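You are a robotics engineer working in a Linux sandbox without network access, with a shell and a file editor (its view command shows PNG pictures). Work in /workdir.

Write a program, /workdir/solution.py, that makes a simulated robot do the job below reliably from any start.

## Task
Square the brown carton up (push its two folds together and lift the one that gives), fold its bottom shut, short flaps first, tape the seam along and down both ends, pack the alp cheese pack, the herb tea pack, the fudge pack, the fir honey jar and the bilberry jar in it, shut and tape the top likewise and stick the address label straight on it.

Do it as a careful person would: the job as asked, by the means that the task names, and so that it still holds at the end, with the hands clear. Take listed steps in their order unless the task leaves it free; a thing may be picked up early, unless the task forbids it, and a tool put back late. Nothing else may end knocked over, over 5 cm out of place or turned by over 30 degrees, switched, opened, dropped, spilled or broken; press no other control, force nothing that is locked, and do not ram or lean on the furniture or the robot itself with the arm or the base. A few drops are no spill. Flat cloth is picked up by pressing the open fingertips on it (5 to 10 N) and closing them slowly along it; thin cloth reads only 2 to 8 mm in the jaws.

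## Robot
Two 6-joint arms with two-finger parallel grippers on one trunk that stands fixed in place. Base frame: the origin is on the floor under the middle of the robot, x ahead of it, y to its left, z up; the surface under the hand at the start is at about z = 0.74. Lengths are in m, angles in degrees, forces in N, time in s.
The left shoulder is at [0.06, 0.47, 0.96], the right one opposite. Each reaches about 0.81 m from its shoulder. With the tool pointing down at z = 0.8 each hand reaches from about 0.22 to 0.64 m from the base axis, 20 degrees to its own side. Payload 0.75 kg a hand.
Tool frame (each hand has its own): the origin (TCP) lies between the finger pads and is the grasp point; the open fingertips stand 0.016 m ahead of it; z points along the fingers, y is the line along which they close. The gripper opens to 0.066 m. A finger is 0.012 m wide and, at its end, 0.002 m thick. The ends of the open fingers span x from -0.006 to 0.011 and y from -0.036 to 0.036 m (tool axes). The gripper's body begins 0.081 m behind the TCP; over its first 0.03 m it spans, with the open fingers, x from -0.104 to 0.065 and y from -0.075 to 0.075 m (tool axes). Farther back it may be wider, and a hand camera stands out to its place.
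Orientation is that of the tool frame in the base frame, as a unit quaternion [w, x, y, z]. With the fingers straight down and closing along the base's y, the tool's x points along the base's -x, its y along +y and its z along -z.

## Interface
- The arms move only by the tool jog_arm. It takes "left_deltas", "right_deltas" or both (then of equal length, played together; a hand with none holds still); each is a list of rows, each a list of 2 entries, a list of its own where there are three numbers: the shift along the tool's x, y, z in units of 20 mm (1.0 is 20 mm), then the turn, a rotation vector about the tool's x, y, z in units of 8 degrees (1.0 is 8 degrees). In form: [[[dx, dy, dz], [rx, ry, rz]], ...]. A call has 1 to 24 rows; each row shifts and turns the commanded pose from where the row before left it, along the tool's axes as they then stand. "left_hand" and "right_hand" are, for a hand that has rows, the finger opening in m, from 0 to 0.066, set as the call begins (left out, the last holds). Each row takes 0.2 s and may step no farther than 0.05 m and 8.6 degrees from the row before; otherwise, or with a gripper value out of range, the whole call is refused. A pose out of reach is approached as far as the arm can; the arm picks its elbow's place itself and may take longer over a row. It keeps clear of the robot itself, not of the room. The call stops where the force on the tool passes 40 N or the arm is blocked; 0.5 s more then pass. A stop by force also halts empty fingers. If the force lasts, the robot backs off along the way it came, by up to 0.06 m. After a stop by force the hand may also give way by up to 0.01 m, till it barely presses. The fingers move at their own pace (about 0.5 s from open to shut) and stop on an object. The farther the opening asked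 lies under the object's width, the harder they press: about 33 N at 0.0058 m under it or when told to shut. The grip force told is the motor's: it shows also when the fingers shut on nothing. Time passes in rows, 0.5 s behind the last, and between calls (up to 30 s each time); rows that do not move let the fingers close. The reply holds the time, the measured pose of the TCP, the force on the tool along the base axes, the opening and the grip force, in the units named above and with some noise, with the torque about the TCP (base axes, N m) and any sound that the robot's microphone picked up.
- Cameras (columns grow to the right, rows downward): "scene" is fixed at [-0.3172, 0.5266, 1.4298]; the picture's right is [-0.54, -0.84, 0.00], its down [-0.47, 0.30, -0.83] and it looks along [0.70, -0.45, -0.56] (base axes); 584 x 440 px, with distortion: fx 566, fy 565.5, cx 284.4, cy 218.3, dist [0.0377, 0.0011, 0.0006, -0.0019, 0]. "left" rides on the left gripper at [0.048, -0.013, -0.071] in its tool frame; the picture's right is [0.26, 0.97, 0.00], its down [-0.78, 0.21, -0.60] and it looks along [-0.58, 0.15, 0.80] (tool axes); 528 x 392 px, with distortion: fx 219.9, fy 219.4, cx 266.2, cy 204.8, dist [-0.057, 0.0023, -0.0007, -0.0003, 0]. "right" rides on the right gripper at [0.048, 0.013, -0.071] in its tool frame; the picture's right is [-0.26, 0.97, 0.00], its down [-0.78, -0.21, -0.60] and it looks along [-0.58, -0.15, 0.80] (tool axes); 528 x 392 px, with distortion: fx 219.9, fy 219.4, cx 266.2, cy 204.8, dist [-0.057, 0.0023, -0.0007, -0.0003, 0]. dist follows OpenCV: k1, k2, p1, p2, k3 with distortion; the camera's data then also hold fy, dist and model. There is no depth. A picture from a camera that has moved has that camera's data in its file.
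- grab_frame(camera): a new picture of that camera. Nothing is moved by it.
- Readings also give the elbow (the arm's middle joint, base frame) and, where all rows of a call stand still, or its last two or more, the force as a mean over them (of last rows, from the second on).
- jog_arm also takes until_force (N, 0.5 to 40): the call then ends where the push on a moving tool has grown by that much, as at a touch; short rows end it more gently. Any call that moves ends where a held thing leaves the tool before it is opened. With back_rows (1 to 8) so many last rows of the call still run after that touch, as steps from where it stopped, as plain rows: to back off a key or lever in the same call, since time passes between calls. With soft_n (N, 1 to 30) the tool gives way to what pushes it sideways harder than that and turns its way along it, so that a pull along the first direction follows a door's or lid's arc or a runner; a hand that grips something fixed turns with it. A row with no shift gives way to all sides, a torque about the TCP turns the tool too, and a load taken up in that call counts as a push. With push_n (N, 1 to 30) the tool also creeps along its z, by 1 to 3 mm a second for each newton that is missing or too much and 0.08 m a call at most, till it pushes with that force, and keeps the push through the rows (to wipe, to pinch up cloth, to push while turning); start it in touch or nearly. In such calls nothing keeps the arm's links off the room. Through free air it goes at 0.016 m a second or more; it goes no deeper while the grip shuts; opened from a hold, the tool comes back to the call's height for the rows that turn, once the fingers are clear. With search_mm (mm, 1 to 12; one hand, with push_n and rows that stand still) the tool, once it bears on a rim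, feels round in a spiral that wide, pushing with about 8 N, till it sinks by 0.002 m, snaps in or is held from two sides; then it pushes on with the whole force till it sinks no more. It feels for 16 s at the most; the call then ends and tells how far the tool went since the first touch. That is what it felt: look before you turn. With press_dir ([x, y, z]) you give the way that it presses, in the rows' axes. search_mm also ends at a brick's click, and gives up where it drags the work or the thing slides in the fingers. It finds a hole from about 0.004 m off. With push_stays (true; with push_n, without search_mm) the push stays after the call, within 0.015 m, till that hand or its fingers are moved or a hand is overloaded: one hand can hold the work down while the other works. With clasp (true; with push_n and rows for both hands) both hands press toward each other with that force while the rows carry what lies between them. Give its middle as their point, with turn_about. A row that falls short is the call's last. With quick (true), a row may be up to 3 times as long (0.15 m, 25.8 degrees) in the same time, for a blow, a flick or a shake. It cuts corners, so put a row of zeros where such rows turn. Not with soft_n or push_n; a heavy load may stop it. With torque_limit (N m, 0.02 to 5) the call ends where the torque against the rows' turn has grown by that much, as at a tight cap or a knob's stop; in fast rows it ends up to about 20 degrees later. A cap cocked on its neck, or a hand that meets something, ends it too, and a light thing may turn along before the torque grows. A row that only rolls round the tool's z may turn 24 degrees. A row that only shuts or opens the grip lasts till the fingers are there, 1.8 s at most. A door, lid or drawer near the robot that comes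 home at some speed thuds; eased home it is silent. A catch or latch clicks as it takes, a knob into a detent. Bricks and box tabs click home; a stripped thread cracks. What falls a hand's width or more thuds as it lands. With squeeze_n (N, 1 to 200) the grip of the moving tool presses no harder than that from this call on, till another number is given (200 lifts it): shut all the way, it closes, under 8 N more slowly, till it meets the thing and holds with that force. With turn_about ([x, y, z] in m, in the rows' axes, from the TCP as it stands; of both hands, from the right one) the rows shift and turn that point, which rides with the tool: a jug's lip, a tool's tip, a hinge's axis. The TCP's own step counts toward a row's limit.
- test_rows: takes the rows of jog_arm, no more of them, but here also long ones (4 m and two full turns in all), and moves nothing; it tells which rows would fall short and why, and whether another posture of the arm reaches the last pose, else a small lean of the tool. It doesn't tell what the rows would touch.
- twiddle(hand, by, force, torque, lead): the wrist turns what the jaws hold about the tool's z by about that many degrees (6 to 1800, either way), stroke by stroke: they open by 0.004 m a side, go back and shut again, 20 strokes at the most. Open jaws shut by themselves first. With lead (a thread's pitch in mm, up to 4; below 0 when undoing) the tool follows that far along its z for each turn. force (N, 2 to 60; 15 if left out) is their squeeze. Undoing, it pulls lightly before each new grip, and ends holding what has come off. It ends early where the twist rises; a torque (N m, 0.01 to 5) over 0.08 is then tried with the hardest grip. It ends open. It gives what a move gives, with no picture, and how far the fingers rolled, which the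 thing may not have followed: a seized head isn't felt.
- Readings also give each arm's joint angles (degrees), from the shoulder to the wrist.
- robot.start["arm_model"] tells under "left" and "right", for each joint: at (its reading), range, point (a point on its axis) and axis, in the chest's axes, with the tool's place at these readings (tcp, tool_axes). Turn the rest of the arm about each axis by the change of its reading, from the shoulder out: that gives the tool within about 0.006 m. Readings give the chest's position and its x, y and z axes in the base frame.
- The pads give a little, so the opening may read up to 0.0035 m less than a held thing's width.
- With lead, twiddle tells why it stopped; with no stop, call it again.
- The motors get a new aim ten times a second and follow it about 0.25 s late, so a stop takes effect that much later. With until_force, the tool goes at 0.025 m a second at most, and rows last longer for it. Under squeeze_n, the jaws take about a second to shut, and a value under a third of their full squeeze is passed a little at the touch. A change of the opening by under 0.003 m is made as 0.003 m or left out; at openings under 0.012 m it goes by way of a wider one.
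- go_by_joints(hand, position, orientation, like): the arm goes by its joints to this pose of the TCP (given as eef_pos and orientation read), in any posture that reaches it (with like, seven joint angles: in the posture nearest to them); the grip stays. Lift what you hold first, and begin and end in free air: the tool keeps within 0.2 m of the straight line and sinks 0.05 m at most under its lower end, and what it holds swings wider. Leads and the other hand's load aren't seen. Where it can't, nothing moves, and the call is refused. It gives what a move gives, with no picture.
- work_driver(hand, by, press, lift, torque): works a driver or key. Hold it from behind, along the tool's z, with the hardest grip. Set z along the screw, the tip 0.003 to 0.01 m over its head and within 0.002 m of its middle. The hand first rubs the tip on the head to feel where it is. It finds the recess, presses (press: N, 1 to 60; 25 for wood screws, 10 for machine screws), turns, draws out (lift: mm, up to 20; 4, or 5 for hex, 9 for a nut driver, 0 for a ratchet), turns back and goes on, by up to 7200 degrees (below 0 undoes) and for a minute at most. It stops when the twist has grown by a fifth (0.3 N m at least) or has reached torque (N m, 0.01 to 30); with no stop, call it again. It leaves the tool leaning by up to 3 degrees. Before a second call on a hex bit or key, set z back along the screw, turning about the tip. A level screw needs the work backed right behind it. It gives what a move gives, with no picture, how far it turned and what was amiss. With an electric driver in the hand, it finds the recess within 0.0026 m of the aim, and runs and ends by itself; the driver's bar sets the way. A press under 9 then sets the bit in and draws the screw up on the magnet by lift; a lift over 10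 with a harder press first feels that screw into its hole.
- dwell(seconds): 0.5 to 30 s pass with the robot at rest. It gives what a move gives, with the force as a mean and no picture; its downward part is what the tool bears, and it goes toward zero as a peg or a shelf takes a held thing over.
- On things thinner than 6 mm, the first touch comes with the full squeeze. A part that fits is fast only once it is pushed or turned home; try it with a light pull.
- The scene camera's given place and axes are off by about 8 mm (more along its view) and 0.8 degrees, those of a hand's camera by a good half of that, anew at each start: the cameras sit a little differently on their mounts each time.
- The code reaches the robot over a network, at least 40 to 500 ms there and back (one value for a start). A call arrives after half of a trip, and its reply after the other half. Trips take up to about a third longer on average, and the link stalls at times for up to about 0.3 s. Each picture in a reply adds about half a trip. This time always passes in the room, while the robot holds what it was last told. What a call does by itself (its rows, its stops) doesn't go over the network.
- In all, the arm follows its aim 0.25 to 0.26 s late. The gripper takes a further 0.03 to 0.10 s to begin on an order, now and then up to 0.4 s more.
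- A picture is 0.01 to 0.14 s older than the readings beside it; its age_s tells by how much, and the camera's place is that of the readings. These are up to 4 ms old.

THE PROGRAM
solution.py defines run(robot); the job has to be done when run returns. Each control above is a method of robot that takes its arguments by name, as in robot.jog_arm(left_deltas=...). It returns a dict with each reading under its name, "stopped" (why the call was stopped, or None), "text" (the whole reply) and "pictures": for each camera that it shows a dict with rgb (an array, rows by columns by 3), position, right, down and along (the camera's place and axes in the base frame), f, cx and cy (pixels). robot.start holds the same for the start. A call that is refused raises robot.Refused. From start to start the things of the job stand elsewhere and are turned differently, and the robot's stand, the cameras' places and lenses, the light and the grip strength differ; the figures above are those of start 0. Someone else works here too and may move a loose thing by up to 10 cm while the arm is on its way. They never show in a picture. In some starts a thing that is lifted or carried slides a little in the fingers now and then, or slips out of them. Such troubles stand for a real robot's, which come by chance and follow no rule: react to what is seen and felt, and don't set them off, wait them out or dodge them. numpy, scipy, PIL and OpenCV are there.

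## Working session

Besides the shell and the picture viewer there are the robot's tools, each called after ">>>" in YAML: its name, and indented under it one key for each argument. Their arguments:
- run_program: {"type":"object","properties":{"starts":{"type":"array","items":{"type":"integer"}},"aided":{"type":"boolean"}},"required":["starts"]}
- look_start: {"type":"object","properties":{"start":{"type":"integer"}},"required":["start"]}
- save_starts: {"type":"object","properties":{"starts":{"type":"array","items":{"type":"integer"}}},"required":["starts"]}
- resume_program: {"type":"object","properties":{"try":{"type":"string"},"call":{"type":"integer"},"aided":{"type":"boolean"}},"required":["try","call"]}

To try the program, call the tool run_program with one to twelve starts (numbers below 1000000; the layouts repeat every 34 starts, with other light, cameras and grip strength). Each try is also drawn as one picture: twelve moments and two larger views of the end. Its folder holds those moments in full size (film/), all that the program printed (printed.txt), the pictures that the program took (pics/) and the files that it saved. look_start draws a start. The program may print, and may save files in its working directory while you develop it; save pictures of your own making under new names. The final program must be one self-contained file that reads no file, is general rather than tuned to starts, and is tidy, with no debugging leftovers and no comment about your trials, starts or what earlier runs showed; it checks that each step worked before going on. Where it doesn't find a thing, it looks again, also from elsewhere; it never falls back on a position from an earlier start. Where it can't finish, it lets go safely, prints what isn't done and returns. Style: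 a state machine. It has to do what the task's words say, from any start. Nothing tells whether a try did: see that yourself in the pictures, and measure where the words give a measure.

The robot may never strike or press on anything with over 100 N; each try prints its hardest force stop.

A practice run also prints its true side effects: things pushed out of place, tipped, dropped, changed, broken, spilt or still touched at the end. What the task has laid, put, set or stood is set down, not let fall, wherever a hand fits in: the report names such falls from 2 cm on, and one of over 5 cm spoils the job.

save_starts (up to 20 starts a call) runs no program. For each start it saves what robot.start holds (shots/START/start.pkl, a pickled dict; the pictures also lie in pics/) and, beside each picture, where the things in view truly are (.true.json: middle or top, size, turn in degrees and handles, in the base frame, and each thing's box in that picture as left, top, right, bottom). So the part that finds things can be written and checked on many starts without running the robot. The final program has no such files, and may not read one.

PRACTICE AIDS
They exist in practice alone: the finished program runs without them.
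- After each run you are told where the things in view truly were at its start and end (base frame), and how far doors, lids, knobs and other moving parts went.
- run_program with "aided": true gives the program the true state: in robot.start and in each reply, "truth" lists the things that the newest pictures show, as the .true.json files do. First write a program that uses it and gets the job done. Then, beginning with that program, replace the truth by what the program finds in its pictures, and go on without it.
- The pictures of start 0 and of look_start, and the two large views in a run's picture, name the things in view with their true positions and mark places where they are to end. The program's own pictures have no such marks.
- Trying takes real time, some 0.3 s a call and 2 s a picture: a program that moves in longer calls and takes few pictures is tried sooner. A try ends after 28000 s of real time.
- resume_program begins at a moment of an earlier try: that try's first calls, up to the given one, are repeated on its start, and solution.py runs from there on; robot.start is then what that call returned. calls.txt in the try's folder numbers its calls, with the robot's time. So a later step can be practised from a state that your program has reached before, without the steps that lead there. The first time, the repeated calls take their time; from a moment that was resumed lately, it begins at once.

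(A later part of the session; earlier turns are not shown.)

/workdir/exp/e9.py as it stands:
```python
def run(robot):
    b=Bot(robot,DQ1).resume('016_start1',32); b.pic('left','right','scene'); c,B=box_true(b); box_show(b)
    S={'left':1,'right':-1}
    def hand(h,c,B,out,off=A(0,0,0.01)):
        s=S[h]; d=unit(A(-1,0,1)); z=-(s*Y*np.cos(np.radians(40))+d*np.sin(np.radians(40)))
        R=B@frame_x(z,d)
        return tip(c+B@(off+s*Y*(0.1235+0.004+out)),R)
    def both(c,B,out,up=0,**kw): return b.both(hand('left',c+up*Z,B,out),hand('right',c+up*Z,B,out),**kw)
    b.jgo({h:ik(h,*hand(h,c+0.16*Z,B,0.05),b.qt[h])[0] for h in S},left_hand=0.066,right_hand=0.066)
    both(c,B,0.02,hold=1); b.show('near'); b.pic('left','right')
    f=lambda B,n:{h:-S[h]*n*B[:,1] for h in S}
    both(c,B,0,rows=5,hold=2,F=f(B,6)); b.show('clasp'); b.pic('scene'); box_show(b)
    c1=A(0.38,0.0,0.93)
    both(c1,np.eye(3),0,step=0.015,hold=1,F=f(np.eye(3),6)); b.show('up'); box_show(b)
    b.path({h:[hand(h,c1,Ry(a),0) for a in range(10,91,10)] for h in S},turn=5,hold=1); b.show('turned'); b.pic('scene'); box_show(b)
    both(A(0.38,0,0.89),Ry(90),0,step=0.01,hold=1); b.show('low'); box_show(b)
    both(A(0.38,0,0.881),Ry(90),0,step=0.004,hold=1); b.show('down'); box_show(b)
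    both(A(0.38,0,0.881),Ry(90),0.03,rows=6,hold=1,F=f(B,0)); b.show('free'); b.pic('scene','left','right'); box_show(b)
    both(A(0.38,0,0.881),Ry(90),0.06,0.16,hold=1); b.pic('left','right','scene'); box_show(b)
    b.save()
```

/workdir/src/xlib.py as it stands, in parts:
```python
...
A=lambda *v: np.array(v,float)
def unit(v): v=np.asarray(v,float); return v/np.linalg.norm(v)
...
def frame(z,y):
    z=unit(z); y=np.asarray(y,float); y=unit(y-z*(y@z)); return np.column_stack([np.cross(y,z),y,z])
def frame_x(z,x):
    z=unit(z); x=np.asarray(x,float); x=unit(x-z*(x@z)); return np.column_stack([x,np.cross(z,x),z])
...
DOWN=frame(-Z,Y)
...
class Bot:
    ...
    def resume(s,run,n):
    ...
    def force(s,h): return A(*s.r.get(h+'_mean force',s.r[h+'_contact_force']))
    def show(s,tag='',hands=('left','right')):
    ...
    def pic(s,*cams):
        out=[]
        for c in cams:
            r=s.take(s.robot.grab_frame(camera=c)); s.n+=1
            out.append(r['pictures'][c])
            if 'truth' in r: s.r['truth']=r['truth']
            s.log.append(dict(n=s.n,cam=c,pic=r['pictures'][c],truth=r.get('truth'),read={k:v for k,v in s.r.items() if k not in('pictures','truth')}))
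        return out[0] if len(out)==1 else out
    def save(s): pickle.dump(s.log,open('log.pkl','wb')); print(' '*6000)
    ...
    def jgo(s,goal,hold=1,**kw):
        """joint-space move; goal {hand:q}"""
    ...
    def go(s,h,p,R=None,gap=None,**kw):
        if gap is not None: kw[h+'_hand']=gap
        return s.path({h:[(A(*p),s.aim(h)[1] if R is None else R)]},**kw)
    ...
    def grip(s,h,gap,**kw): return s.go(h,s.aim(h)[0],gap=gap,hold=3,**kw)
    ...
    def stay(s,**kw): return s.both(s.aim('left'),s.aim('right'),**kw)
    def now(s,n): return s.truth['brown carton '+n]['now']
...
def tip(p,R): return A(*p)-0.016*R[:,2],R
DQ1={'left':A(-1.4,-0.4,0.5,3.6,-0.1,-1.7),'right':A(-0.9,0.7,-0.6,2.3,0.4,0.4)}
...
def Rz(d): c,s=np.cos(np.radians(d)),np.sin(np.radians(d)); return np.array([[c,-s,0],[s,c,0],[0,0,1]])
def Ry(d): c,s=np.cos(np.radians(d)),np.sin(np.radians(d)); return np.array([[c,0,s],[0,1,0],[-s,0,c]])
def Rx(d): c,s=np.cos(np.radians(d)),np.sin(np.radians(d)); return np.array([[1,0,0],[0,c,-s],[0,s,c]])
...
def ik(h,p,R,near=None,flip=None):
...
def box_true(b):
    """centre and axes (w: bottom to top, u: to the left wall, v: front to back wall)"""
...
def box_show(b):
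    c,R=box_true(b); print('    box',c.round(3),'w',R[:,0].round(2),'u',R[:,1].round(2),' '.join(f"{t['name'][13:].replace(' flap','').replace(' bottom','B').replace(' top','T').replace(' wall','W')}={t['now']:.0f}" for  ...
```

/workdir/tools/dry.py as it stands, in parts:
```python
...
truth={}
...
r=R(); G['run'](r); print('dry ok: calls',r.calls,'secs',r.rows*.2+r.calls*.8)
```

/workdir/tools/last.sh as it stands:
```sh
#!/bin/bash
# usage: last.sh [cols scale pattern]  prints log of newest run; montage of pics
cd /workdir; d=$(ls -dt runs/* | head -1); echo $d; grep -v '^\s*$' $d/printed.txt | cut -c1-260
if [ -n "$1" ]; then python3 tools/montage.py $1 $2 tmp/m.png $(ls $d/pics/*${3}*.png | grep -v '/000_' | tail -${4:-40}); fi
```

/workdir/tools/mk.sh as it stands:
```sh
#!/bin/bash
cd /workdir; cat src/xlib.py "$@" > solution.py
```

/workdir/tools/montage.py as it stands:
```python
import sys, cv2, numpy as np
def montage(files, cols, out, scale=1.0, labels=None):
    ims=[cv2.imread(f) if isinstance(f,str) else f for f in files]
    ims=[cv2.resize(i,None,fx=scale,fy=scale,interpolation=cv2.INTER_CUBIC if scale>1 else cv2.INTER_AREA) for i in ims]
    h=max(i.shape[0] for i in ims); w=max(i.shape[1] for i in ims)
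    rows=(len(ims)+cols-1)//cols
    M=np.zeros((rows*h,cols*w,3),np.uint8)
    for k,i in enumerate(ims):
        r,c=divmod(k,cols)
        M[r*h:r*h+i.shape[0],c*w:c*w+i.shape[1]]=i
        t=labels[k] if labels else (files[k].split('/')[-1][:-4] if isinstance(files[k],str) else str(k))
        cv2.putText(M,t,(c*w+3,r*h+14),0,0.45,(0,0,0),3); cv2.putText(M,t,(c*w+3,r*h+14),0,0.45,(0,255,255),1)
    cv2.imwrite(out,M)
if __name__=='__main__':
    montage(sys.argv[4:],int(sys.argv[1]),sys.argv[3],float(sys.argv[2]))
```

View /workdir/tmp/m.png

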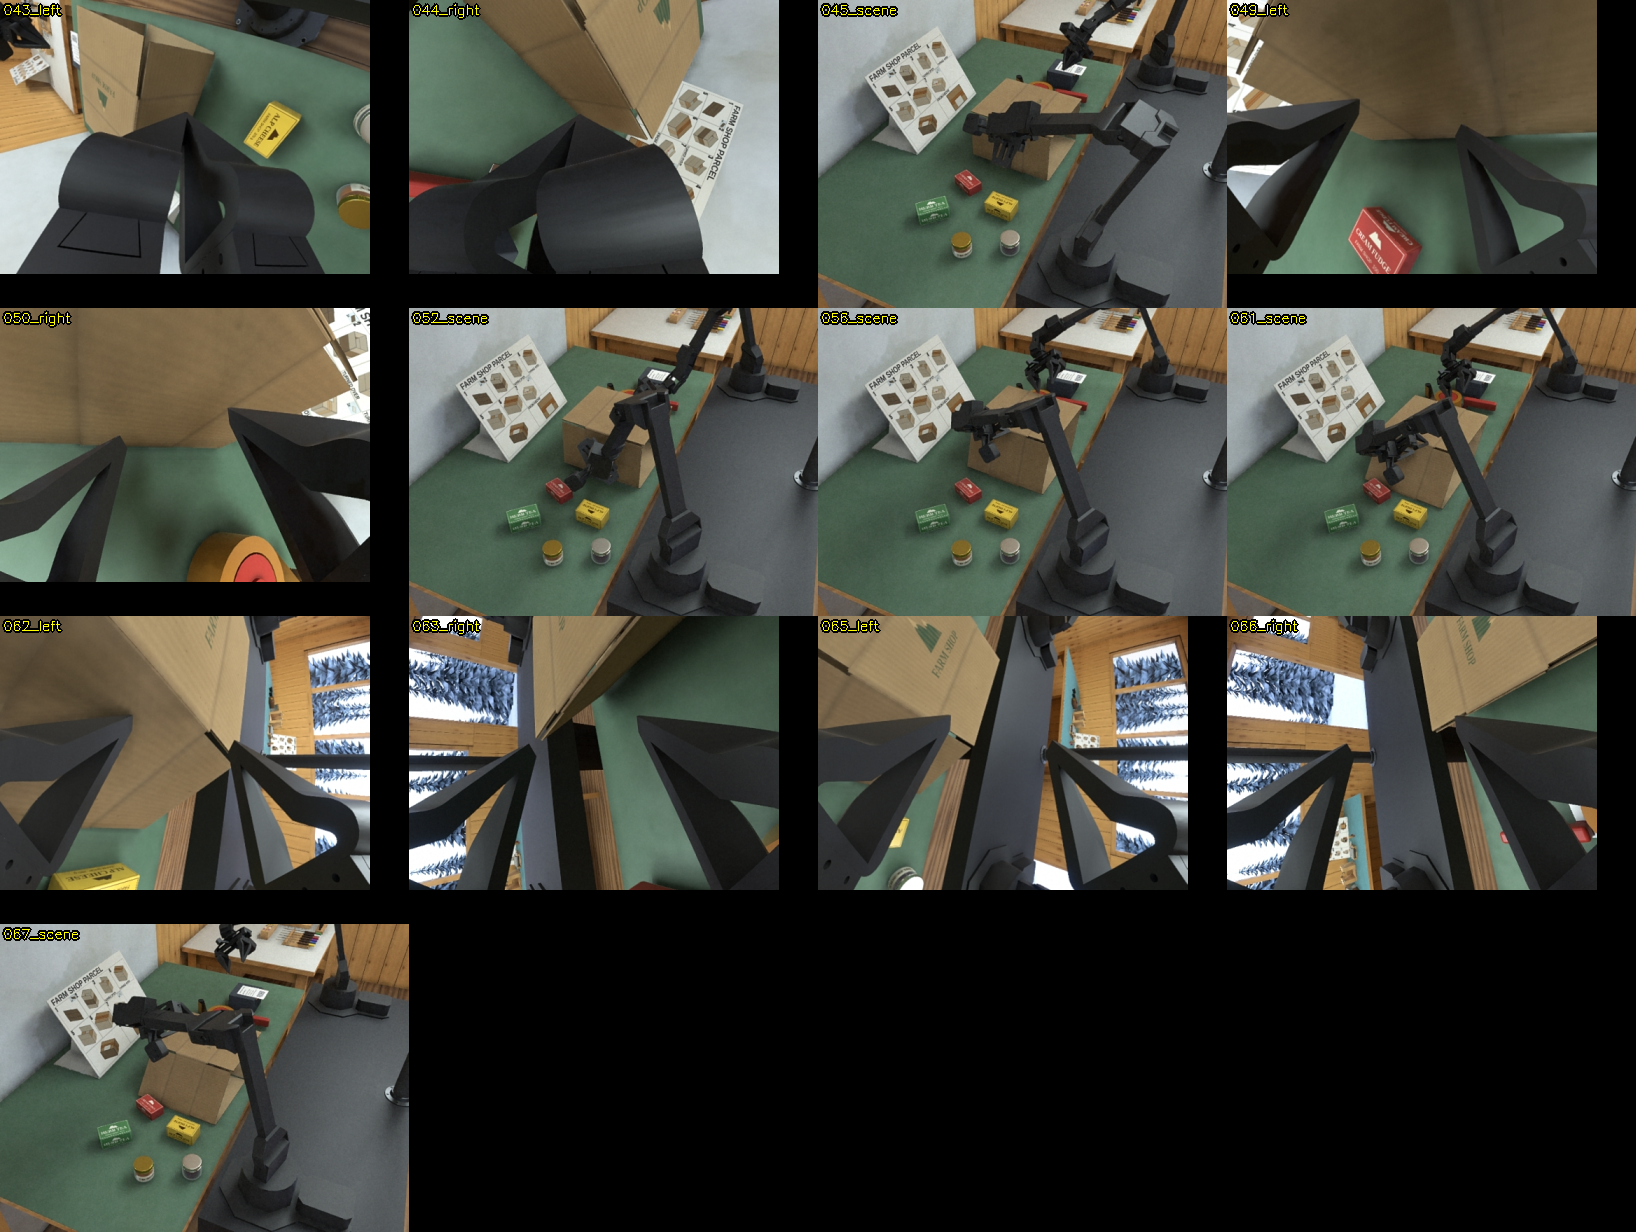

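```bash
cd /workdir; python3 - <<'E'
s=open('exp/e9.py').read()
i=s.index("    c1=A(0.38,0.0,0.93)")
s=s[:i]+"""    for dz in (0.006,0.012,0.02,0.03,0.045,0.06):
        both(c+dz*Z,B,0,step=0.005,hold=1); b.show(dz); box_show(b); print('     front',b.truth['brown carton']['centre'],b.truth['brown carton']['tilt'])
    b.pic('left','right','scene')
    b.save()
"""
open('exp/e9b.py','w').write(s)
E
tools/mk.sh exp/e9b.py
```

```text
(no output)
```

>>> resume_program:
  try: "016_start1"
  call: 32
  aided: true

```text
start 1: the program ran to its end; ended at 76 s after 18 calls; force stops 0; side effects: w carton right is still touched; w carton left is still touched; picture: runs/018_start1/film.png
truly, at the start (base frame, m): brown carton middle [0.418, 0.085, 0.742], turned -90.0 degrees; alp cheese pack middle [0.353, 0.302, 0.761], turned 19.0 degrees; brown carton inside top [0.368, 0.085, 0.828], turned -90.0 degrees; herb tea pack middle [0.52, 0.42, 0.762], turned -135.0 degrees; fudge pack middle [0.486, 0.273, 0.756], turned 155.0 degrees; fir honey jar middle [0.382, 0.494, 0.764], turned -117.0 degrees; bilberry jar middle [0.268, 0.436, 0.764], turned 41.0 degrees; address label middle [0.393, -0.45, 0.815], turned -90.0 degrees; brown carton back bottom flap middle [0.319, -0.085, 0.752], turned to 0.0 degrees (shut 90.0, open 0.0); brown carton back wall middle [0.418, -0.085, 0.752], turned to 178.0 degrees (shut 90.0, open 0.0); brown carton front bottom flap middle [0.319, 0.085, 0.742], turned to 0.0 degrees (shut 90.0, open 0.0); brown carton left bottom flap middle [0.323, 0.12, 0.749], turned to 0.0 degrees (shut 90.0, open 0.0); brown carton left wall middle [0.418, 0.12, 0.749], turned to 2.0 degrees (shut 90.0, open 0.0);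 brown carton back top flap middle [0.517, -0.085, 0.752], turned to 0.0 degrees (shut 90.0, open 0.0); brown carton front top flap middle [0.517, 0.085, 0.742], turned to 0.0 degrees (shut 90.0, open 0.0); brown carton left top flap middle [0.513, 0.12, 0.749], turned to 0.0 degrees (shut 90.0, open 0.0)
truly, at the end (base frame, m): brown carton middle [0.397, 0.021, 0.742], turned -94.0 degrees; alp cheese pack middle [0.347, 0.323, 0.761], turned -4.0 degrees; herb tea pack middle [0.52, 0.42, 0.762], turned -135.0 degrees; fudge pack middle [0.486, 0.273, 0.756], turned 155.0 degrees; fir honey jar middle [0.382, 0.494, 0.764], turned -117.0 degrees; bilberry jar middle [0.268, 0.436, 0.764], turned 41.0 degrees; address label middle [0.393, -0.45, 0.815], turned -90.0 degrees; brown carton right wall middle [0.389, -0.102, 0.829], turned to 88.7 degrees (shut 90.0, open 0.0); brown carton left wall middle [0.405, 0.141, 0.829], turned to 88.7 degrees (shut 90.0, open 0.0); brown carton right bottom flap middle [0.294, -0.096, 0.828], turned to -0.0 degrees (shut 90.0, open 0.0); brown carton left bottom flap middle [0.31, 0.147, 0.829], turned to 0.0 degrees (shut 90.0, open 0.0); brown carton left top flap middle [0.499, 0.135, 0.829], turned to 0.0 degrees (shut 90.0, open 0.0); brown carton right top flap middle [0.484, -0.109, 0.828], turned to -0.0 degrees (shut 90.0, open 0.0); brown carton back wall middle [0.397, 0.017, 0.915], turned to 91.3 degrees (shut 90.0, open 0.0); brown carton back bottom flap middle [0.298, 0.024, 0.915], turned to 0.0 degrees (shut 90.0, open 0.0); brown carton back top flap middle [0.495, 0.011, 0.915], turned to 0.0 degrees (shut 90.0, open 0.0)
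truly, parts that move: brown carton back bottom flap turns from 90 (shut) to 0 (open) degrees: 0 at the start, 0 to 0 on the way, 0 at the end; brown carton back wall turns from 90 (shut) to 0 (open) degrees: 178 at the start, 90.9 to 178 on the way, 91.3 at the end; brown carton front bottom flap turns from 90 (shut) to 0 (open) degrees: 0 at the start, 0 to 0 on the way, 0 at the end; brown carton left bottom flap turns from 90 (shut) to 0 (open) degrees: 0 at the start, 0 to 0 on the way, 0 at the end; brown carton left wall turns from 90 (shut) to 0 (open) degrees: 2 at the start, 2 to 89.1 on the way, 88.7 at the end; brown carton back top flap turns from 90 (shut) to 0 (open) degrees: 0 at the start, 0 to 0 on the way, 0 at the end; brown carton front top flap turns from 90 (shut) to 0 (open) degrees: 0 at the start, 0 to 0 on the way, 0 at the end; brown carton left top flap turns from 90 (shut) to 0 (open) degrees: 0 at the start, 0 to 0 on the way, 0 at the end
```

```bash
cd /workdir; tools/last.sh 3 0.9 '' 3 | sed 's/g=0.0[0-9]*//g'
```

```text
runs/018_start1
    box [0.397 0.02  0.829] w [ 1.   -0.07  0.  ] u [0.07 1.   0.01] backW=91 rightW=89
[37] near |l p=[0.399 0.18 0.845] e=[-2 1 -3] [0 0 -0] F=[-2 1 2]  |r p=[0.378 -0.139 0.844] e=[0 1 -1] [-0 1 -0] F=[-2 -2 1] 
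[40] clasp |l p=[0.404 0.162 0.848] e=[4 3 1] [0 -1 0] F=[-2 13 2]  |r p=[0.384 -0.121 0.844] e=[5 -2 -1] [-0 0 -1] F=[-3 -14 1] 
    box [0.397 0.018 0.829] w [ 1.   -0.06 -0.  ] u [0.06 1.   0.01] backW=92 leftW=88 rightW=88
[42] 0.006 |l p=[0.404 0.162 0.85 ] e=[4 2 -3] [0 0 0] F=[3 14 -3]  |r p=[0.384 -0.121 0.848] e=[5 -2 -3] [-0 0 -1] F=[1 -13 -5] 
    box [0.397 0.018 0.829] w [ 1.   -0.06  0.  ] u [0.06 1.   0.01] backW=91 leftW=89 rightW=89
     front [0.397, 0.021, 0.742] 0
[43] 0.012 |l p=[0.405 0.162 0.858] e=[5 3 -2] [-0 -0 0] F=[4 12 -4]  |r p=[0.385 -0.121 0.855] e=[5 -1 -2] [-0 -0 -1] F=[0 -13 -5] 
    box [0.397 0.019 0.829] w [ 1.   -0.06  0.  ] u [0.06 1.   0.01] backW=91 leftW=89 rightW=89
     front [0.397, 0.021, 0.742] 0
[44] 0.02 |l p=[0.404 0.162 0.867] e=[5 2 -1] [-0 -1 0] F=[4 9 -3]  |r p=[0.385 -0.121 0.863] e=[5 -2 -2] [-0 0 -1] F=[1 -10 -4] 
    box [0.397 0.018 0.829] w [ 1.   -0.06  0.  ] u [0.06 1.   0.01] backW=91 leftW=89 rightW=89
     front [0.397, 0.02, 0.742] 0
[45] 0.03 |l p=[0.403 0.162 0.876] e=[4 2 -1] [-0 -0 0] F=[2 11 -4]  |r p=[0.384 -0.121 0.873] e=[5 -2 -2] [-0 0 -1] F=[1 -10 -4] 
    box [0.397 0.018 0.829] w [ 1.   -0.06  0.  ] u [0.06 1.   0.01] backW=91 leftW=89 rightW=89
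     front [0.397, 0.02, 0.742] 0
[46] 0.045 |l p=[0.402 0.161 0.892] e=[2 2 -0] [0 -1 -0] F=[1 11 -3]  |r p=[0.384 -0.121 0.888] e=[5 -1 -2] [-0 -0 -1] F=[-0 -11 -4] 
    box [0.397 0.019 0.829] w [ 1.   -0.07  0.  ] u [0.07 1.   0.01] backW=91 leftW=89 rightW=89
     front [0.397, 0.02, 0.742] 0
[47] 0.06 |l p=[0.401 0.16 0.907] e=[2 1 -0] [0 -1 -1] F=[1 11 -4]  |r p=[0.383 -0.121 0.902] e=[4 -1 -2] [-1 -1 -0] F=[-1 -13 -3] 
    box [0.397 0.019 0.829] w [ 1.   -0.06 -0.  ] u [0.06 1.   0.01] backW=91 leftW=89 rightW=89
     front [0.397, 0.02, 0.742] 0
```

View /workdir/runs/018_start1/film.png

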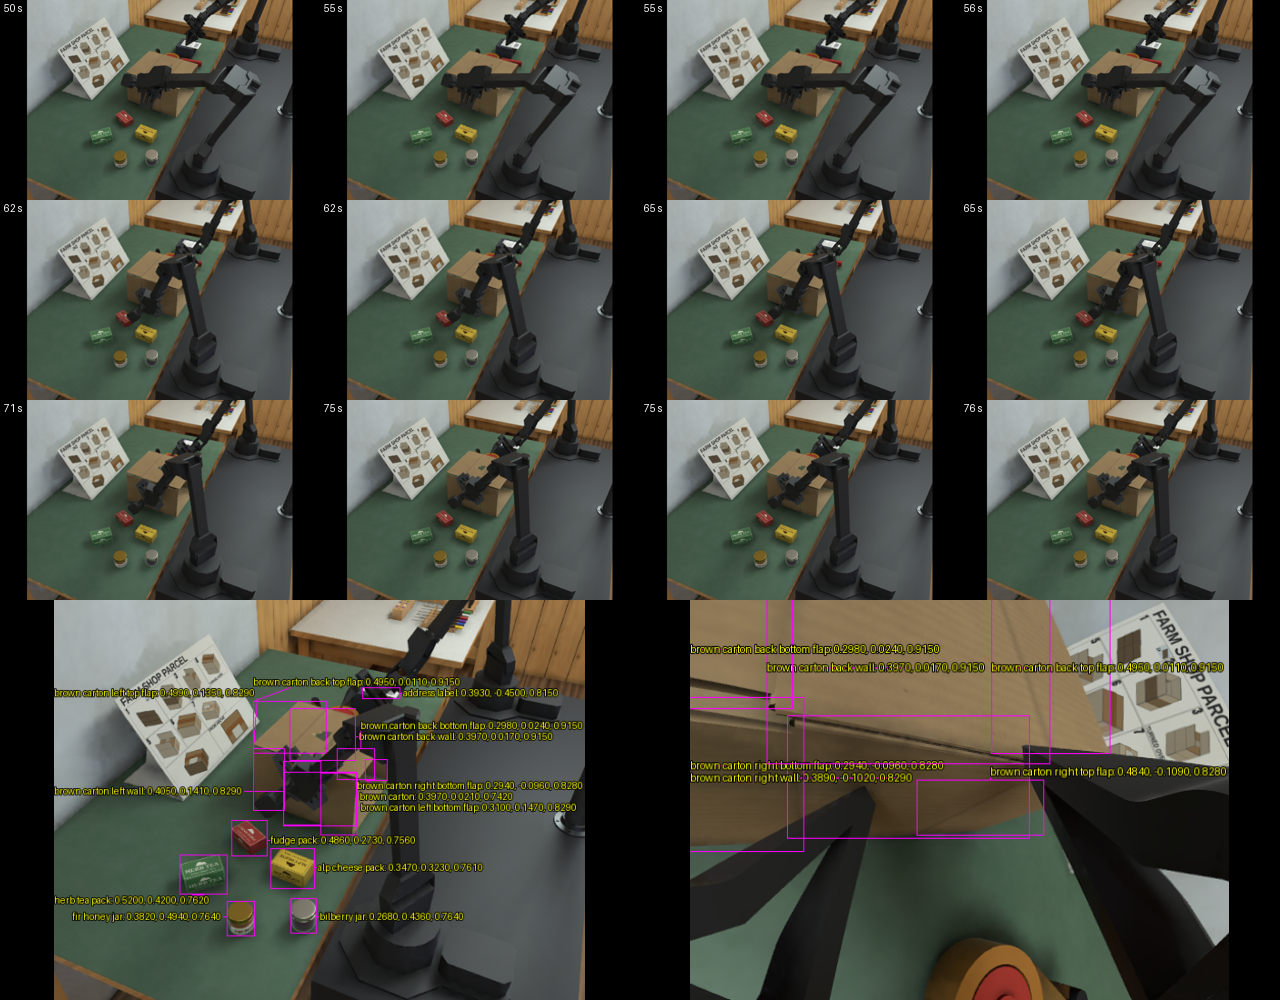

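```bash
cd /workdir; cat > exp/e9c.py <<'E'
def run(robot):
    b=Bot(robot,DQ1).resume('016_start1',32); b.pic('left','right','scene'); c,B=box_true(b); box_show(b)
    S={'left':1,'right':-1}
    def front(t): print('   ',t,'front',b.truth['brown carton']['centre'],b.truth['brown carton']['tilt'],b.now('back wall'),b.force('left').round(0),b.force('right').round(0))
    def test(name,cone,d,roll,gap,n,off=A(0,0,0)):
        c,B=box_true(b)
        def hand(h,out,up):
            s=S[h]; z=-(s*Y*np.cos(np.radians(cone))+d*np.sin(np.radians(cone)))
            return tip(c+up*Z+B@(off+s*Y*(0.1235+0.004+out)),B@frame_x(z,d)@Rz(roll*s))
        both=lambda out,up=0,**kw: b.both(hand('left',out,up),hand('right',out,up),**kw)
        f=lambda n:{h:-S[h]*n*B[:,1] for h in S}
        b.jgo({h:ik(h,*hand(h,0.04,0.06),b.qt[h])[0] for h in S},left_hand=gap,right_hand=gap)
        both(0.015,hold=1); both(0,rows=5,hold=2,F=f(n)); front(name)
        both(0,0.02,step=0.01); front('up'); b.stay(hold=10); front('wait'); b.pic('scene')
        both(0,0,step=0.005); both(0.02,rows=4,F=f(0)); both(0.04,0.06); b.pic('scene','left','right'); front('end')
    test('open 40 16N',40,unit(A(-1,0,1)),0,0.066,16)
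    test('open 25 up',25,Z,0,0.066,6,A(0,0,0.02))
    test('shut 25 up',25,Z,0,0.0,6,A(0,0,0.02))
    test('shut 50 up',50,Z,0,0.0,6,A(0,0,0.02))
    b.save()
E
tools/mk.sh exp/e9c.py;  python3 tools/dry.py 016_start1 32 2>&1 | tail -1
```

```text
dry ok: calls 32 secs 59.6
```

>>> resume_program:
  try: "016_start1"
  call: 32
  aided: true

```text
start 1: the program ran to its end; ended at 125 s after 51 calls; force stops 0; side effects: none; picture: runs/019_start1/film.png
truly, at the start (base frame, m): brown carton middle [0.418, 0.085, 0.742], turned -90.0 degrees; alp cheese pack middle [0.353, 0.302, 0.761], turned 19.0 degrees; brown carton inside top [0.368, 0.085, 0.828], turned -90.0 degrees; herb tea pack middle [0.52, 0.42, 0.762], turned -135.0 degrees; fudge pack middle [0.486, 0.273, 0.756], turned 155.0 degrees; fir honey jar middle [0.382, 0.494, 0.764], turned -117.0 degrees; bilberry jar middle [0.268, 0.436, 0.764], turned 41.0 degrees; address label middle [0.393, -0.45, 0.815], turned -90.0 degrees; brown carton back bottom flap middle [0.319, -0.085, 0.752], turned to 0.0 degrees (shut 90.0, open 0.0); brown carton back wall middle [0.418, -0.085, 0.752], turned to 178.0 degrees (shut 90.0, open 0.0); brown carton front bottom flap middle [0.319, 0.085, 0.742], turned to 0.0 degrees (shut 90.0, open 0.0); brown carton left bottom flap middle [0.323, 0.12, 0.749], turned to 0.0 degrees (shut 90.0, open 0.0); brown carton left wall middle [0.418, 0.12, 0.749], turned to 2.0 degrees (shut 90.0, open 0.0); brown carton back top flap middle [0.517, -0.085, 0.752], turned to 0.0 degrees (shut 90.0, open 0.0); brown carton front top flap middle [0.517, 0.085, 0.742], turned to 0.0 degrees (shut 90.0, open 0.0); brown carton left top flap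 middle [0.513, 0.12, 0.749], turned to 0.0 degrees (shut 90.0, open 0.0)
truly, at the end (base frame, m): brown carton middle [0.396, 0.088, 0.742], turned -82.0 degrees; alp cheese pack middle [0.347, 0.323, 0.761], turned -4.0 degrees; herb tea pack middle [0.52, 0.42, 0.762], turned -135.0 degrees; fudge pack middle [0.486, 0.273, 0.756], turned 155.0 degrees; fir honey jar middle [0.382, 0.494, 0.764], turned -117.0 degrees; bilberry jar middle [0.268, 0.436, 0.764], turned 41.0 degrees; address label middle [0.393, -0.45, 0.815], turned -90.0 degrees; brown carton left wall middle [0.384, 0.169, 0.82], turned to 62.3 degrees (shut 90.0, open 0.0); brown carton right wall middle [0.42, -0.071, 0.818], turned to 62.3 degrees (shut 90.0, open 0.0); brown carton left top flap middle [0.478, 0.183, 0.82], turned to 0.0 degrees (shut 90.0, open 0.0); brown carton left bottom flap middle [0.29, 0.155, 0.82], turned to 0.0 degrees (shut 90.0, open 0.0); brown carton right top flap middle [0.514, -0.057, 0.818], turned to -0.0 degrees (shut 90.0, open 0.0); brown carton right bottom flap middle [0.326, -0.085, 0.818], turned to -0.0 degrees (shut 90.0, open 0.0); brown carton back wall middle [0.408, 0.01, 0.896], turned to 117.7 degrees (shut 90.0, open 0.0); brown carton back top flap middle [0.505, 0.025, 0.896], turned to 0.1 degrees (shut 90.0, open 0.0); brown carton back bottom flap middle [0.31, -0.005, 0.896], turned to 0.0 degrees (shut 90.0, open 0.0)
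truly, parts that move: brown carton back bottom flap turns from 90 (shut) to 0 (open) degrees: 0 at the start, 0 to 0 on the way, 0 at the end; brown carton back wall turns from 90 (shut) to 0 (open) degrees: 178 at the start, 91.2 to 178 on the way, 117.7 at the end; brown carton front bottom flap turns from 90 (shut) to 0 (open) degrees: 0 at the start, 0 to 0.7 on the way, 0.6 at the end; brown carton left bottom flap turns from 90 (shut) to 0 (open) degrees: 0 at the start, 0 to 0 on the way, 0 at the end; brown carton left wall turns from 90 (shut) to 0 (open) degrees: 2 at the start, 2 to 88.8 on the way, 62.3 at the end; brown carton back top flap turns from 90 (shut) to 0 (open) degrees: 0 at the start, 0 to 0.1 on the way, 0.1 at the end; brown carton front top flap turns from 90 (shut) to 0 (open) degrees: 0 at the start, 0 to 0.6 on the way, 0.6 at the end; brown carton left top flap turns from 90 (shut) to 0 (open) degrees: 0 at the start, 0 to 0 on the way, 0 at the end
```

```bash
cd /workdir; tools/last.sh | sed 's/g=0.0[0-9]*//g'
```

```text
runs/019_start1
    box [0.397 0.02  0.829] w [ 1.   -0.07  0.  ] u [0.07 1.   0.01] backW=91 rightW=89
    open 40 16N front [0.402, 0.032, 0.793] 26 128.9 [-2.  8.  2.] [-3. -8.  1.]
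    up front [0.401, 0.034, 0.797] 28 129.7 [ 3. -1. -4.] [ 3.  1. -3.]
    wait front [0.4, 0.034, 0.797] 27 129.4 [ 3. -1. -3.] [ 3.  1. -3.]
    end front [0.399, 0.041, 0.742] 0 102.6 [ 4. -2. -3.] [ 2.  2. -3.]
    open 25 up front [0.4, 0.042, 0.751] 4 108.1 [-3.  5.  3.] [-4. -9. 10.]
    up front [0.401, 0.044, 0.754] 6 108.7 [-0.  2. -2.] [ 4. -1. -4.]
    wait front [0.4, 0.044, 0.754] 6 108.9 [ 1.  2. -2.] [ 4. -1. -3.]
    end front [0.4, 0.06, 0.742] 0 109.3 [ 3. -2. -2.] [ 4.  2. -3.]
    shut 25 up front [0.406, 0.059, 0.749] 3 110.8 [-3.  5.  3.] [ -4. -12.  23.]
    up front [0.397, 0.063, 0.75] 4 111.6 [-0.  2. -2.] [ 5.  1. -3.]
    wait front [0.399, 0.065, 0.75] 4 111.9 [-0.  2. -2.] [ 4. -0. -3.]
    end front [0.401, 0.07, 0.742] 0 108.2 [ 2. -1. -3.] [ 4.  2. -3.]
    shut 50 up front [0.401, 0.07, 0.742] 0 119.1 [-3.  4.  2.] [-4. -5.  1.]
    up front [0.401, 0.07, 0.742] 0 118.9 [ 0.  1. -3.] [-1. -2. -3.]
    wait front [0.401, 0.07, 0.742] 0 119.2 [ 0.  1. -2.] [ 0. -2. -3.]
    end front [0.396, 0.088, 0.742] 0 117.7 [-0. -1. -3.] [-1.  0. -2.]
```

```bash
cd /workdir; cat > exp/e9d.py <<'E'
def run(robot):
    b=Bot(robot,DQ1).resume('016_start1',32); b.pic('left','right','scene'); c,B=box_true(b); box_show(b)
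    S={'left':1,'right':-1}
    def front(t): print('   ',t,'front',b.truth['brown carton']['centre'],b.truth['brown carton']['tilt'],b.now('back wall'),b.force('left').round(0),b.force('right').round(0),b.r['left_finger_gap'],b.r['right_finger_gap'])
    def hand(h,out,up):
        s=S[h]; R=B@Rx(-30*s)@DOWN
        return tip(c+up*Z+B@(A(0,0,0.07)+s*Y*(0.1235+out))-s*0.033*R[:,1],R)
    both=lambda out,up=0,**kw: b.both(hand('left',out,up),hand('right',out,up),**kw)
    f=lambda n:{h:-S[h]*n*B[:,1] for h in S}
    b.jgo({h:ik(h,*hand(h,0.03,0.06),b.qt[h])[0] for h in S},left_hand=0.066,right_hand=0.066)
    both(0.015,hold=1); both(0,rows=5,hold=2,F=f(3)); front('edge'); b.pic('right')
    both(0,0.015,step=0.01); front('up'); b.stay(hold=10); front('wait'); b.pic('scene')
    both(0,0,step=0.005); both(0.02,rows=4,F=f(0)); both(0.04,0.08); b.pic('scene','left','right'); front('end')
    c,B=box_true(b); box_show(b)
    def hand(h,back,up,T=45,turn=0):
        R=B@Ry(-T)@DOWN@Rz(180); p=c+B@A(-0.112,S[h]*0.12175,0)
        return p-back*R[:,2]+up*Z,Ry(turn)@R
    both=lambda *a,**kw: b.both(hand('left',*a),hand('right',*a),**kw)
    b.jgo({h:ik(h,*hand(h,0.10,0.09),b.qt[h])[0] for h in S},left_hand=0.03,right_hand=0.03)
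    both(0.07,0,hold=1); b.show(); both(0,0,step=0.015,hold=1); b.show(); b.pic('left','right')
    b.stay(hold=4,left_hand=0,right_hand=0); front('pinch')
    for up in(0.03,0.08,0.14,0.19): both(0,up,step=0.012,hold=2); front(up); box_show(b)
    b.pic('left','right','scene')
    b.save()
E
tools/mk.sh exp/e9d.py;  python3 tools/dry.py 016_start1 32 2>&1 | tail -1
```

```text
dry ok: calls 17 secs 36.400000000000006
```

```bash
cd /workdir; python3 - <<'E'
s=open('exp/e9d.py').read()
i=s.index("    def hand(h,back,up,T=45")
s=s[:i]+"""    def hand(back,up,T,dx=0):
        R=B@Ry(T)@frame(X,Z); p=c+B@A(-0.118+dx,-0.0,0.0868)
        return p-back*R[:,2]+up*Z,R
    R=hand(0,0,8)[1]
    b.jgo({'right':ik('right',*hand(0.07,0.06,8),b.qt['right'])[0]},right_hand=0.04)
    b.go('right',*hand(0.07,0,8),hold=1); b.go('right',*hand(0,0,8),step=0.015,hold=1); b.show(); b.pic('right')
    b.grip('right',0); front('pinch')
    for up,T,dx in((0.02,12,0.01),(0.05,22,0.03),(0.09,40,0.06),(0.13,60,0.10),(0.16,80,0.14),(0.17,90,0.17)):
        b.go('right',*hand(0,up,T,dx),step=0.012,hold=2); front(up); box_show(b)
    b.pic('left','right','scene')
    b.save()
"""
open('exp/e9d.py','w').write(s)
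E
tools/mk.sh exp/e9d.py;  python3 tools/dry.py 016_start1 32 2>&1 | tail -1
```

```text
RuntimeError: unreachable right row 0/5 [0.3867 0.0224 1.0496] q=[  64.1576   52.5143   11.31    155.956  -103.1403  -29.552 ] m=-7.488546808200769
```

```bash
cd /workdir; sed -i 's/(0.13,60,0.10),(0.16,80,0.14),(0.17,90,0.17)/(0.13,55,0.08),(0.16,65,0.09)/' exp/e9d.py; tools/mk.sh exp/e9d.py;  python3 tools/dry.py 016_start1 32 2>&1 | tail -1
```

```text
RuntimeError: unreachable right row 1/3 [0.3654 0.0239 1.0636] q=[  66.9906   51.233    11.31    152.9965 -104.2578  -28.2695] m=-3.3741024126563435
```

```bash
cd /workdir; sed -i 's/(0.13,55,0.08),(0.16,65,0.09)/(0.13,50,0.07),(0.16,55,0.07)/' exp/e9d.py; tools/mk.sh exp/e9d.py;  python3 tools/dry.py 016_start1 32 2>&1 | tail -1
```

```text
dry ok: calls 18 secs 36.0
```

>>> resume_program:
  try: "016_start1"
  call: 32
  aided: true

```text
start 1: the program ran to its end; ended at 98 s after 30 calls; force stops 0; side effects: w carton back is still touched; w carton back bottom is still touched; picture: runs/020_start1/film.png
truly, at the start (base frame, m): brown carton middle [0.418, 0.085, 0.742], turned -90.0 degrees; alp cheese pack middle [0.353, 0.302, 0.761], turned 19.0 degrees; brown carton inside top [0.368, 0.085, 0.828], turned -90.0 degrees; herb tea pack middle [0.52, 0.42, 0.762], turned -135.0 degrees; fudge pack middle [0.486, 0.273, 0.756], turned 155.0 degrees; fir honey jar middle [0.382, 0.494, 0.764], turned -117.0 degrees; bilberry jar middle [0.268, 0.436, 0.764], turned 41.0 degrees; address label middle [0.393, -0.45, 0.815], turned -90.0 degrees; brown carton back bottom flap middle [0.319, -0.085, 0.752], turned to 0.0 degrees (shut 90.0, open 0.0); brown carton back wall middle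 [0.418, -0.085, 0.752], turned to 178.0 degrees (shut 90.0, open 0.0); brown carton front bottom flap middle [0.319, 0.085, 0.742], turned to 0.0 degrees (shut 90.0, open 0.0); brown carton left bottom flap middle [0.323, 0.12, 0.749], turned to 0.0 degrees (shut 90.0, open 0.0); brown carton left wall middle [0.418, 0.12, 0.749], turned to 2.0 degrees (shut 90.0, open 0.0); brown carton back top flap middle [0.517, -0.085, 0.752], turned to 0.0 degrees (shut 90.0, open 0.0); brown carton front top flap middle [0.517, 0.085, 0.742], turned to 0.0 degrees (shut 90.0, open 0.0); brown carton left top flap middle [0.513, 0.12, 0.749], turned to 0.0 degrees (shut 90.0, open 0.0)
truly, at the end (base frame, m): brown carton middle [0.276, 0.036, 0.876], turned -94.0 degrees; alp cheese pack middle [0.347, 0.323, 0.761], turned -4.0 degrees; brown carton inside top [0.316, 0.034, 0.967], turned -94.0 degrees; herb tea pack middle [0.52, 0.42, 0.762], turned -135.0 degrees; fudge pack middle [0.486, 0.273, 0.756], turned 155.0 degrees; fir honey jar middle [0.382, 0.494, 0.764], turned -117.0 degrees; bilberry jar middle [0.268, 0.436, 0.764], turned 41.0 degrees; brown carton back bottom flap middle [0.356, 0.02, 1.06], turned to -2.0 degrees (shut 90.0, open 0.0); brown carton left wall middle [0.354, 0.147, 0.927], turned to 86.2 degrees (shut 90.0, open 0.0); brown carton left bottom flap middle [0.297, 0.152, 1.003], turned to 0.0 degrees (shut 90.0, open 0.0); brown carton back wall middle [0.414, 0.016, 0.979], turned to 93.8 degrees (shut 90.0, open 0.0); brown carton right bottom flap middle [0.28, -0.091, 1.004], turned to -0.0 degrees (shut 90.0, open 0.0); brown carton left top flap middle [0.41, 0.143, 0.851], turned to 0.0 degrees (shut 90.0, open 0.0); brown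 carton front bottom flap middle [0.218, 0.04, 0.955], turned to 0.7 degrees (shut 90.0, open 0.0); brown carton right wall middle [0.337, -0.096, 0.928], turned to 86.2 degrees (shut 90.0, open 0.0); brown carton back top flap middle [0.473, 0.011, 0.9], turned to 0.0 degrees (shut 90.0, open 0.0)
truly, parts that move: brown carton back bottom flap turns from 90 (shut) to 0 (open) degrees: 0 at the start, -11.5 to 0 on the way, -2 at the end; brown carton back wall turns from 90 (shut) to 0 (open) degrees: 178 at the start, 90.6 to 178 on the way, 93.8 at the end; brown carton front bottom flap turns from 90 (shut) to 0 (open) degrees: 0 at the start, 0 to 0.7 on the way, 0.7 at the end; brown carton left bottom flap turns from 90 (shut) to 0 (open) degrees: 0 at the start, 0 to 0 on the way, 0 at the end; brown carton left wall turns from 90 (shut) to 0 (open) degrees: 2 at the start, 2 to 89.4 on the way, 86.2 at the end; brown carton back top flap turns from 90 (shut) to 0 (open) degrees: 0 at the start, 0 to 0 on the way, 0 at the end; brown carton front top flap turns from 90 (shut) to 0 (open) degrees: 0 at the start, 0 to 0 on the way, 0 at the end; brown carton left top flap turns from 90 (shut) to 0 (open) degrees: 0 at the start, 0 to 0 on the way, 0 at the end
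```

```bash
cd /workdir; tools/last.sh 4 0.7 '' 8 | sed 's/g=0.0[0-9]*//g'
```

```text
runs/020_start1
    box [0.397 0.02  0.829] w [ 1.   -0.07  0.  ] u [0.07 1.   0.01] backW=91 rightW=89
    edge front [0.399, 0.022, 0.742] 0 91.5 [-4.  7.  1.] [-5. -8.  0.] 0.066 0.066
    up front [0.395, 0.019, 0.752] 1 91.5 [ 0.  2. -4.] [-1. -2. -3.] 0.066 0.066
    wait front [0.396, 0.019, 0.754] 1 91.5 [ 1.  3. -3.] [ 1. -3. -2.] 0.066 0.066
    end front [0.396, 0.02, 0.742] 0 91.2 [-0. -0. -2.] [-1. -0. -3.] 0.0658 0.0656
    box [0.396 0.018 0.829] w [ 1.   -0.07  0.  ] u [0.07 1.   0.01] backW=91 leftW=89 rightW=89
[52] |l p=[0.407 0.161 1.013] e=[-0 -1 2] [0 -0 -0] F=[0 0 -1]  |r p=[0.278 0.026 0.913] e=[-0 -0 -2] [-0 -0 -1] F=[-0 2 -0] 
    pinch front [0.396, 0.02, 0.742] 0 91.0 [ 1. -1. -1.] [-1.  3.  2.] 0.0658 0.0029
    0.02 front [0.394, 0.021, 0.748] 4 92.3 [ 1. -1. -1.] [ 0.  3. -2.] 0.0658 0.0026
    box [0.4   0.017 0.835] w [ 0.99 -0.08 -0.07] u [0.08 1.   0.01] backB=-6 backW=92 leftW=88 rightW=88
    0.05 front [0.388, 0.024, 0.765] 11 92.5 [ 2. -1. -1.] [-0. -1. -2.] 0.0658 0.0026
    box [0.404 0.019 0.85 ] w [ 0.98 -0.07 -0.2 ] u [0.08 1.   0.01] backB=-8 backW=92 leftW=88 rightW=88
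    0.09 front [0.374, 0.027, 0.79] 23 93.5 [ 2. -1. -1.] [ 0. -1. -2.] 0.0658 0.0031
    box [0.407 0.019 0.87 ] w [ 0.92 -0.07 -0.39] u [0.08 1.   0.02] backB=-12 backW=94 leftW=86 rightW=86
    0.13 front [0.305, 0.034, 0.837] 45 93.8 [ 2. -1. -1.] [-2. -8. -3.] 0.0658 0.0026
    box [0.366 0.023 0.899] w [ 0.71 -0.05 -0.71] u [0.09 1.   0.01] backB=-4 backW=94 leftW=86 rightW=86
    0.16 front [0.276, 0.036, 0.875] 53 93.8 [ 2. -1. -0.] [-4. -9. -5.] 0.0658 0.0024
    box [0.345 0.025 0.927] w [ 0.6  -0.05 -0.8 ] u [0.09 1.   0.01] backB=-2 backW=94 leftW=86 rightW=86
```

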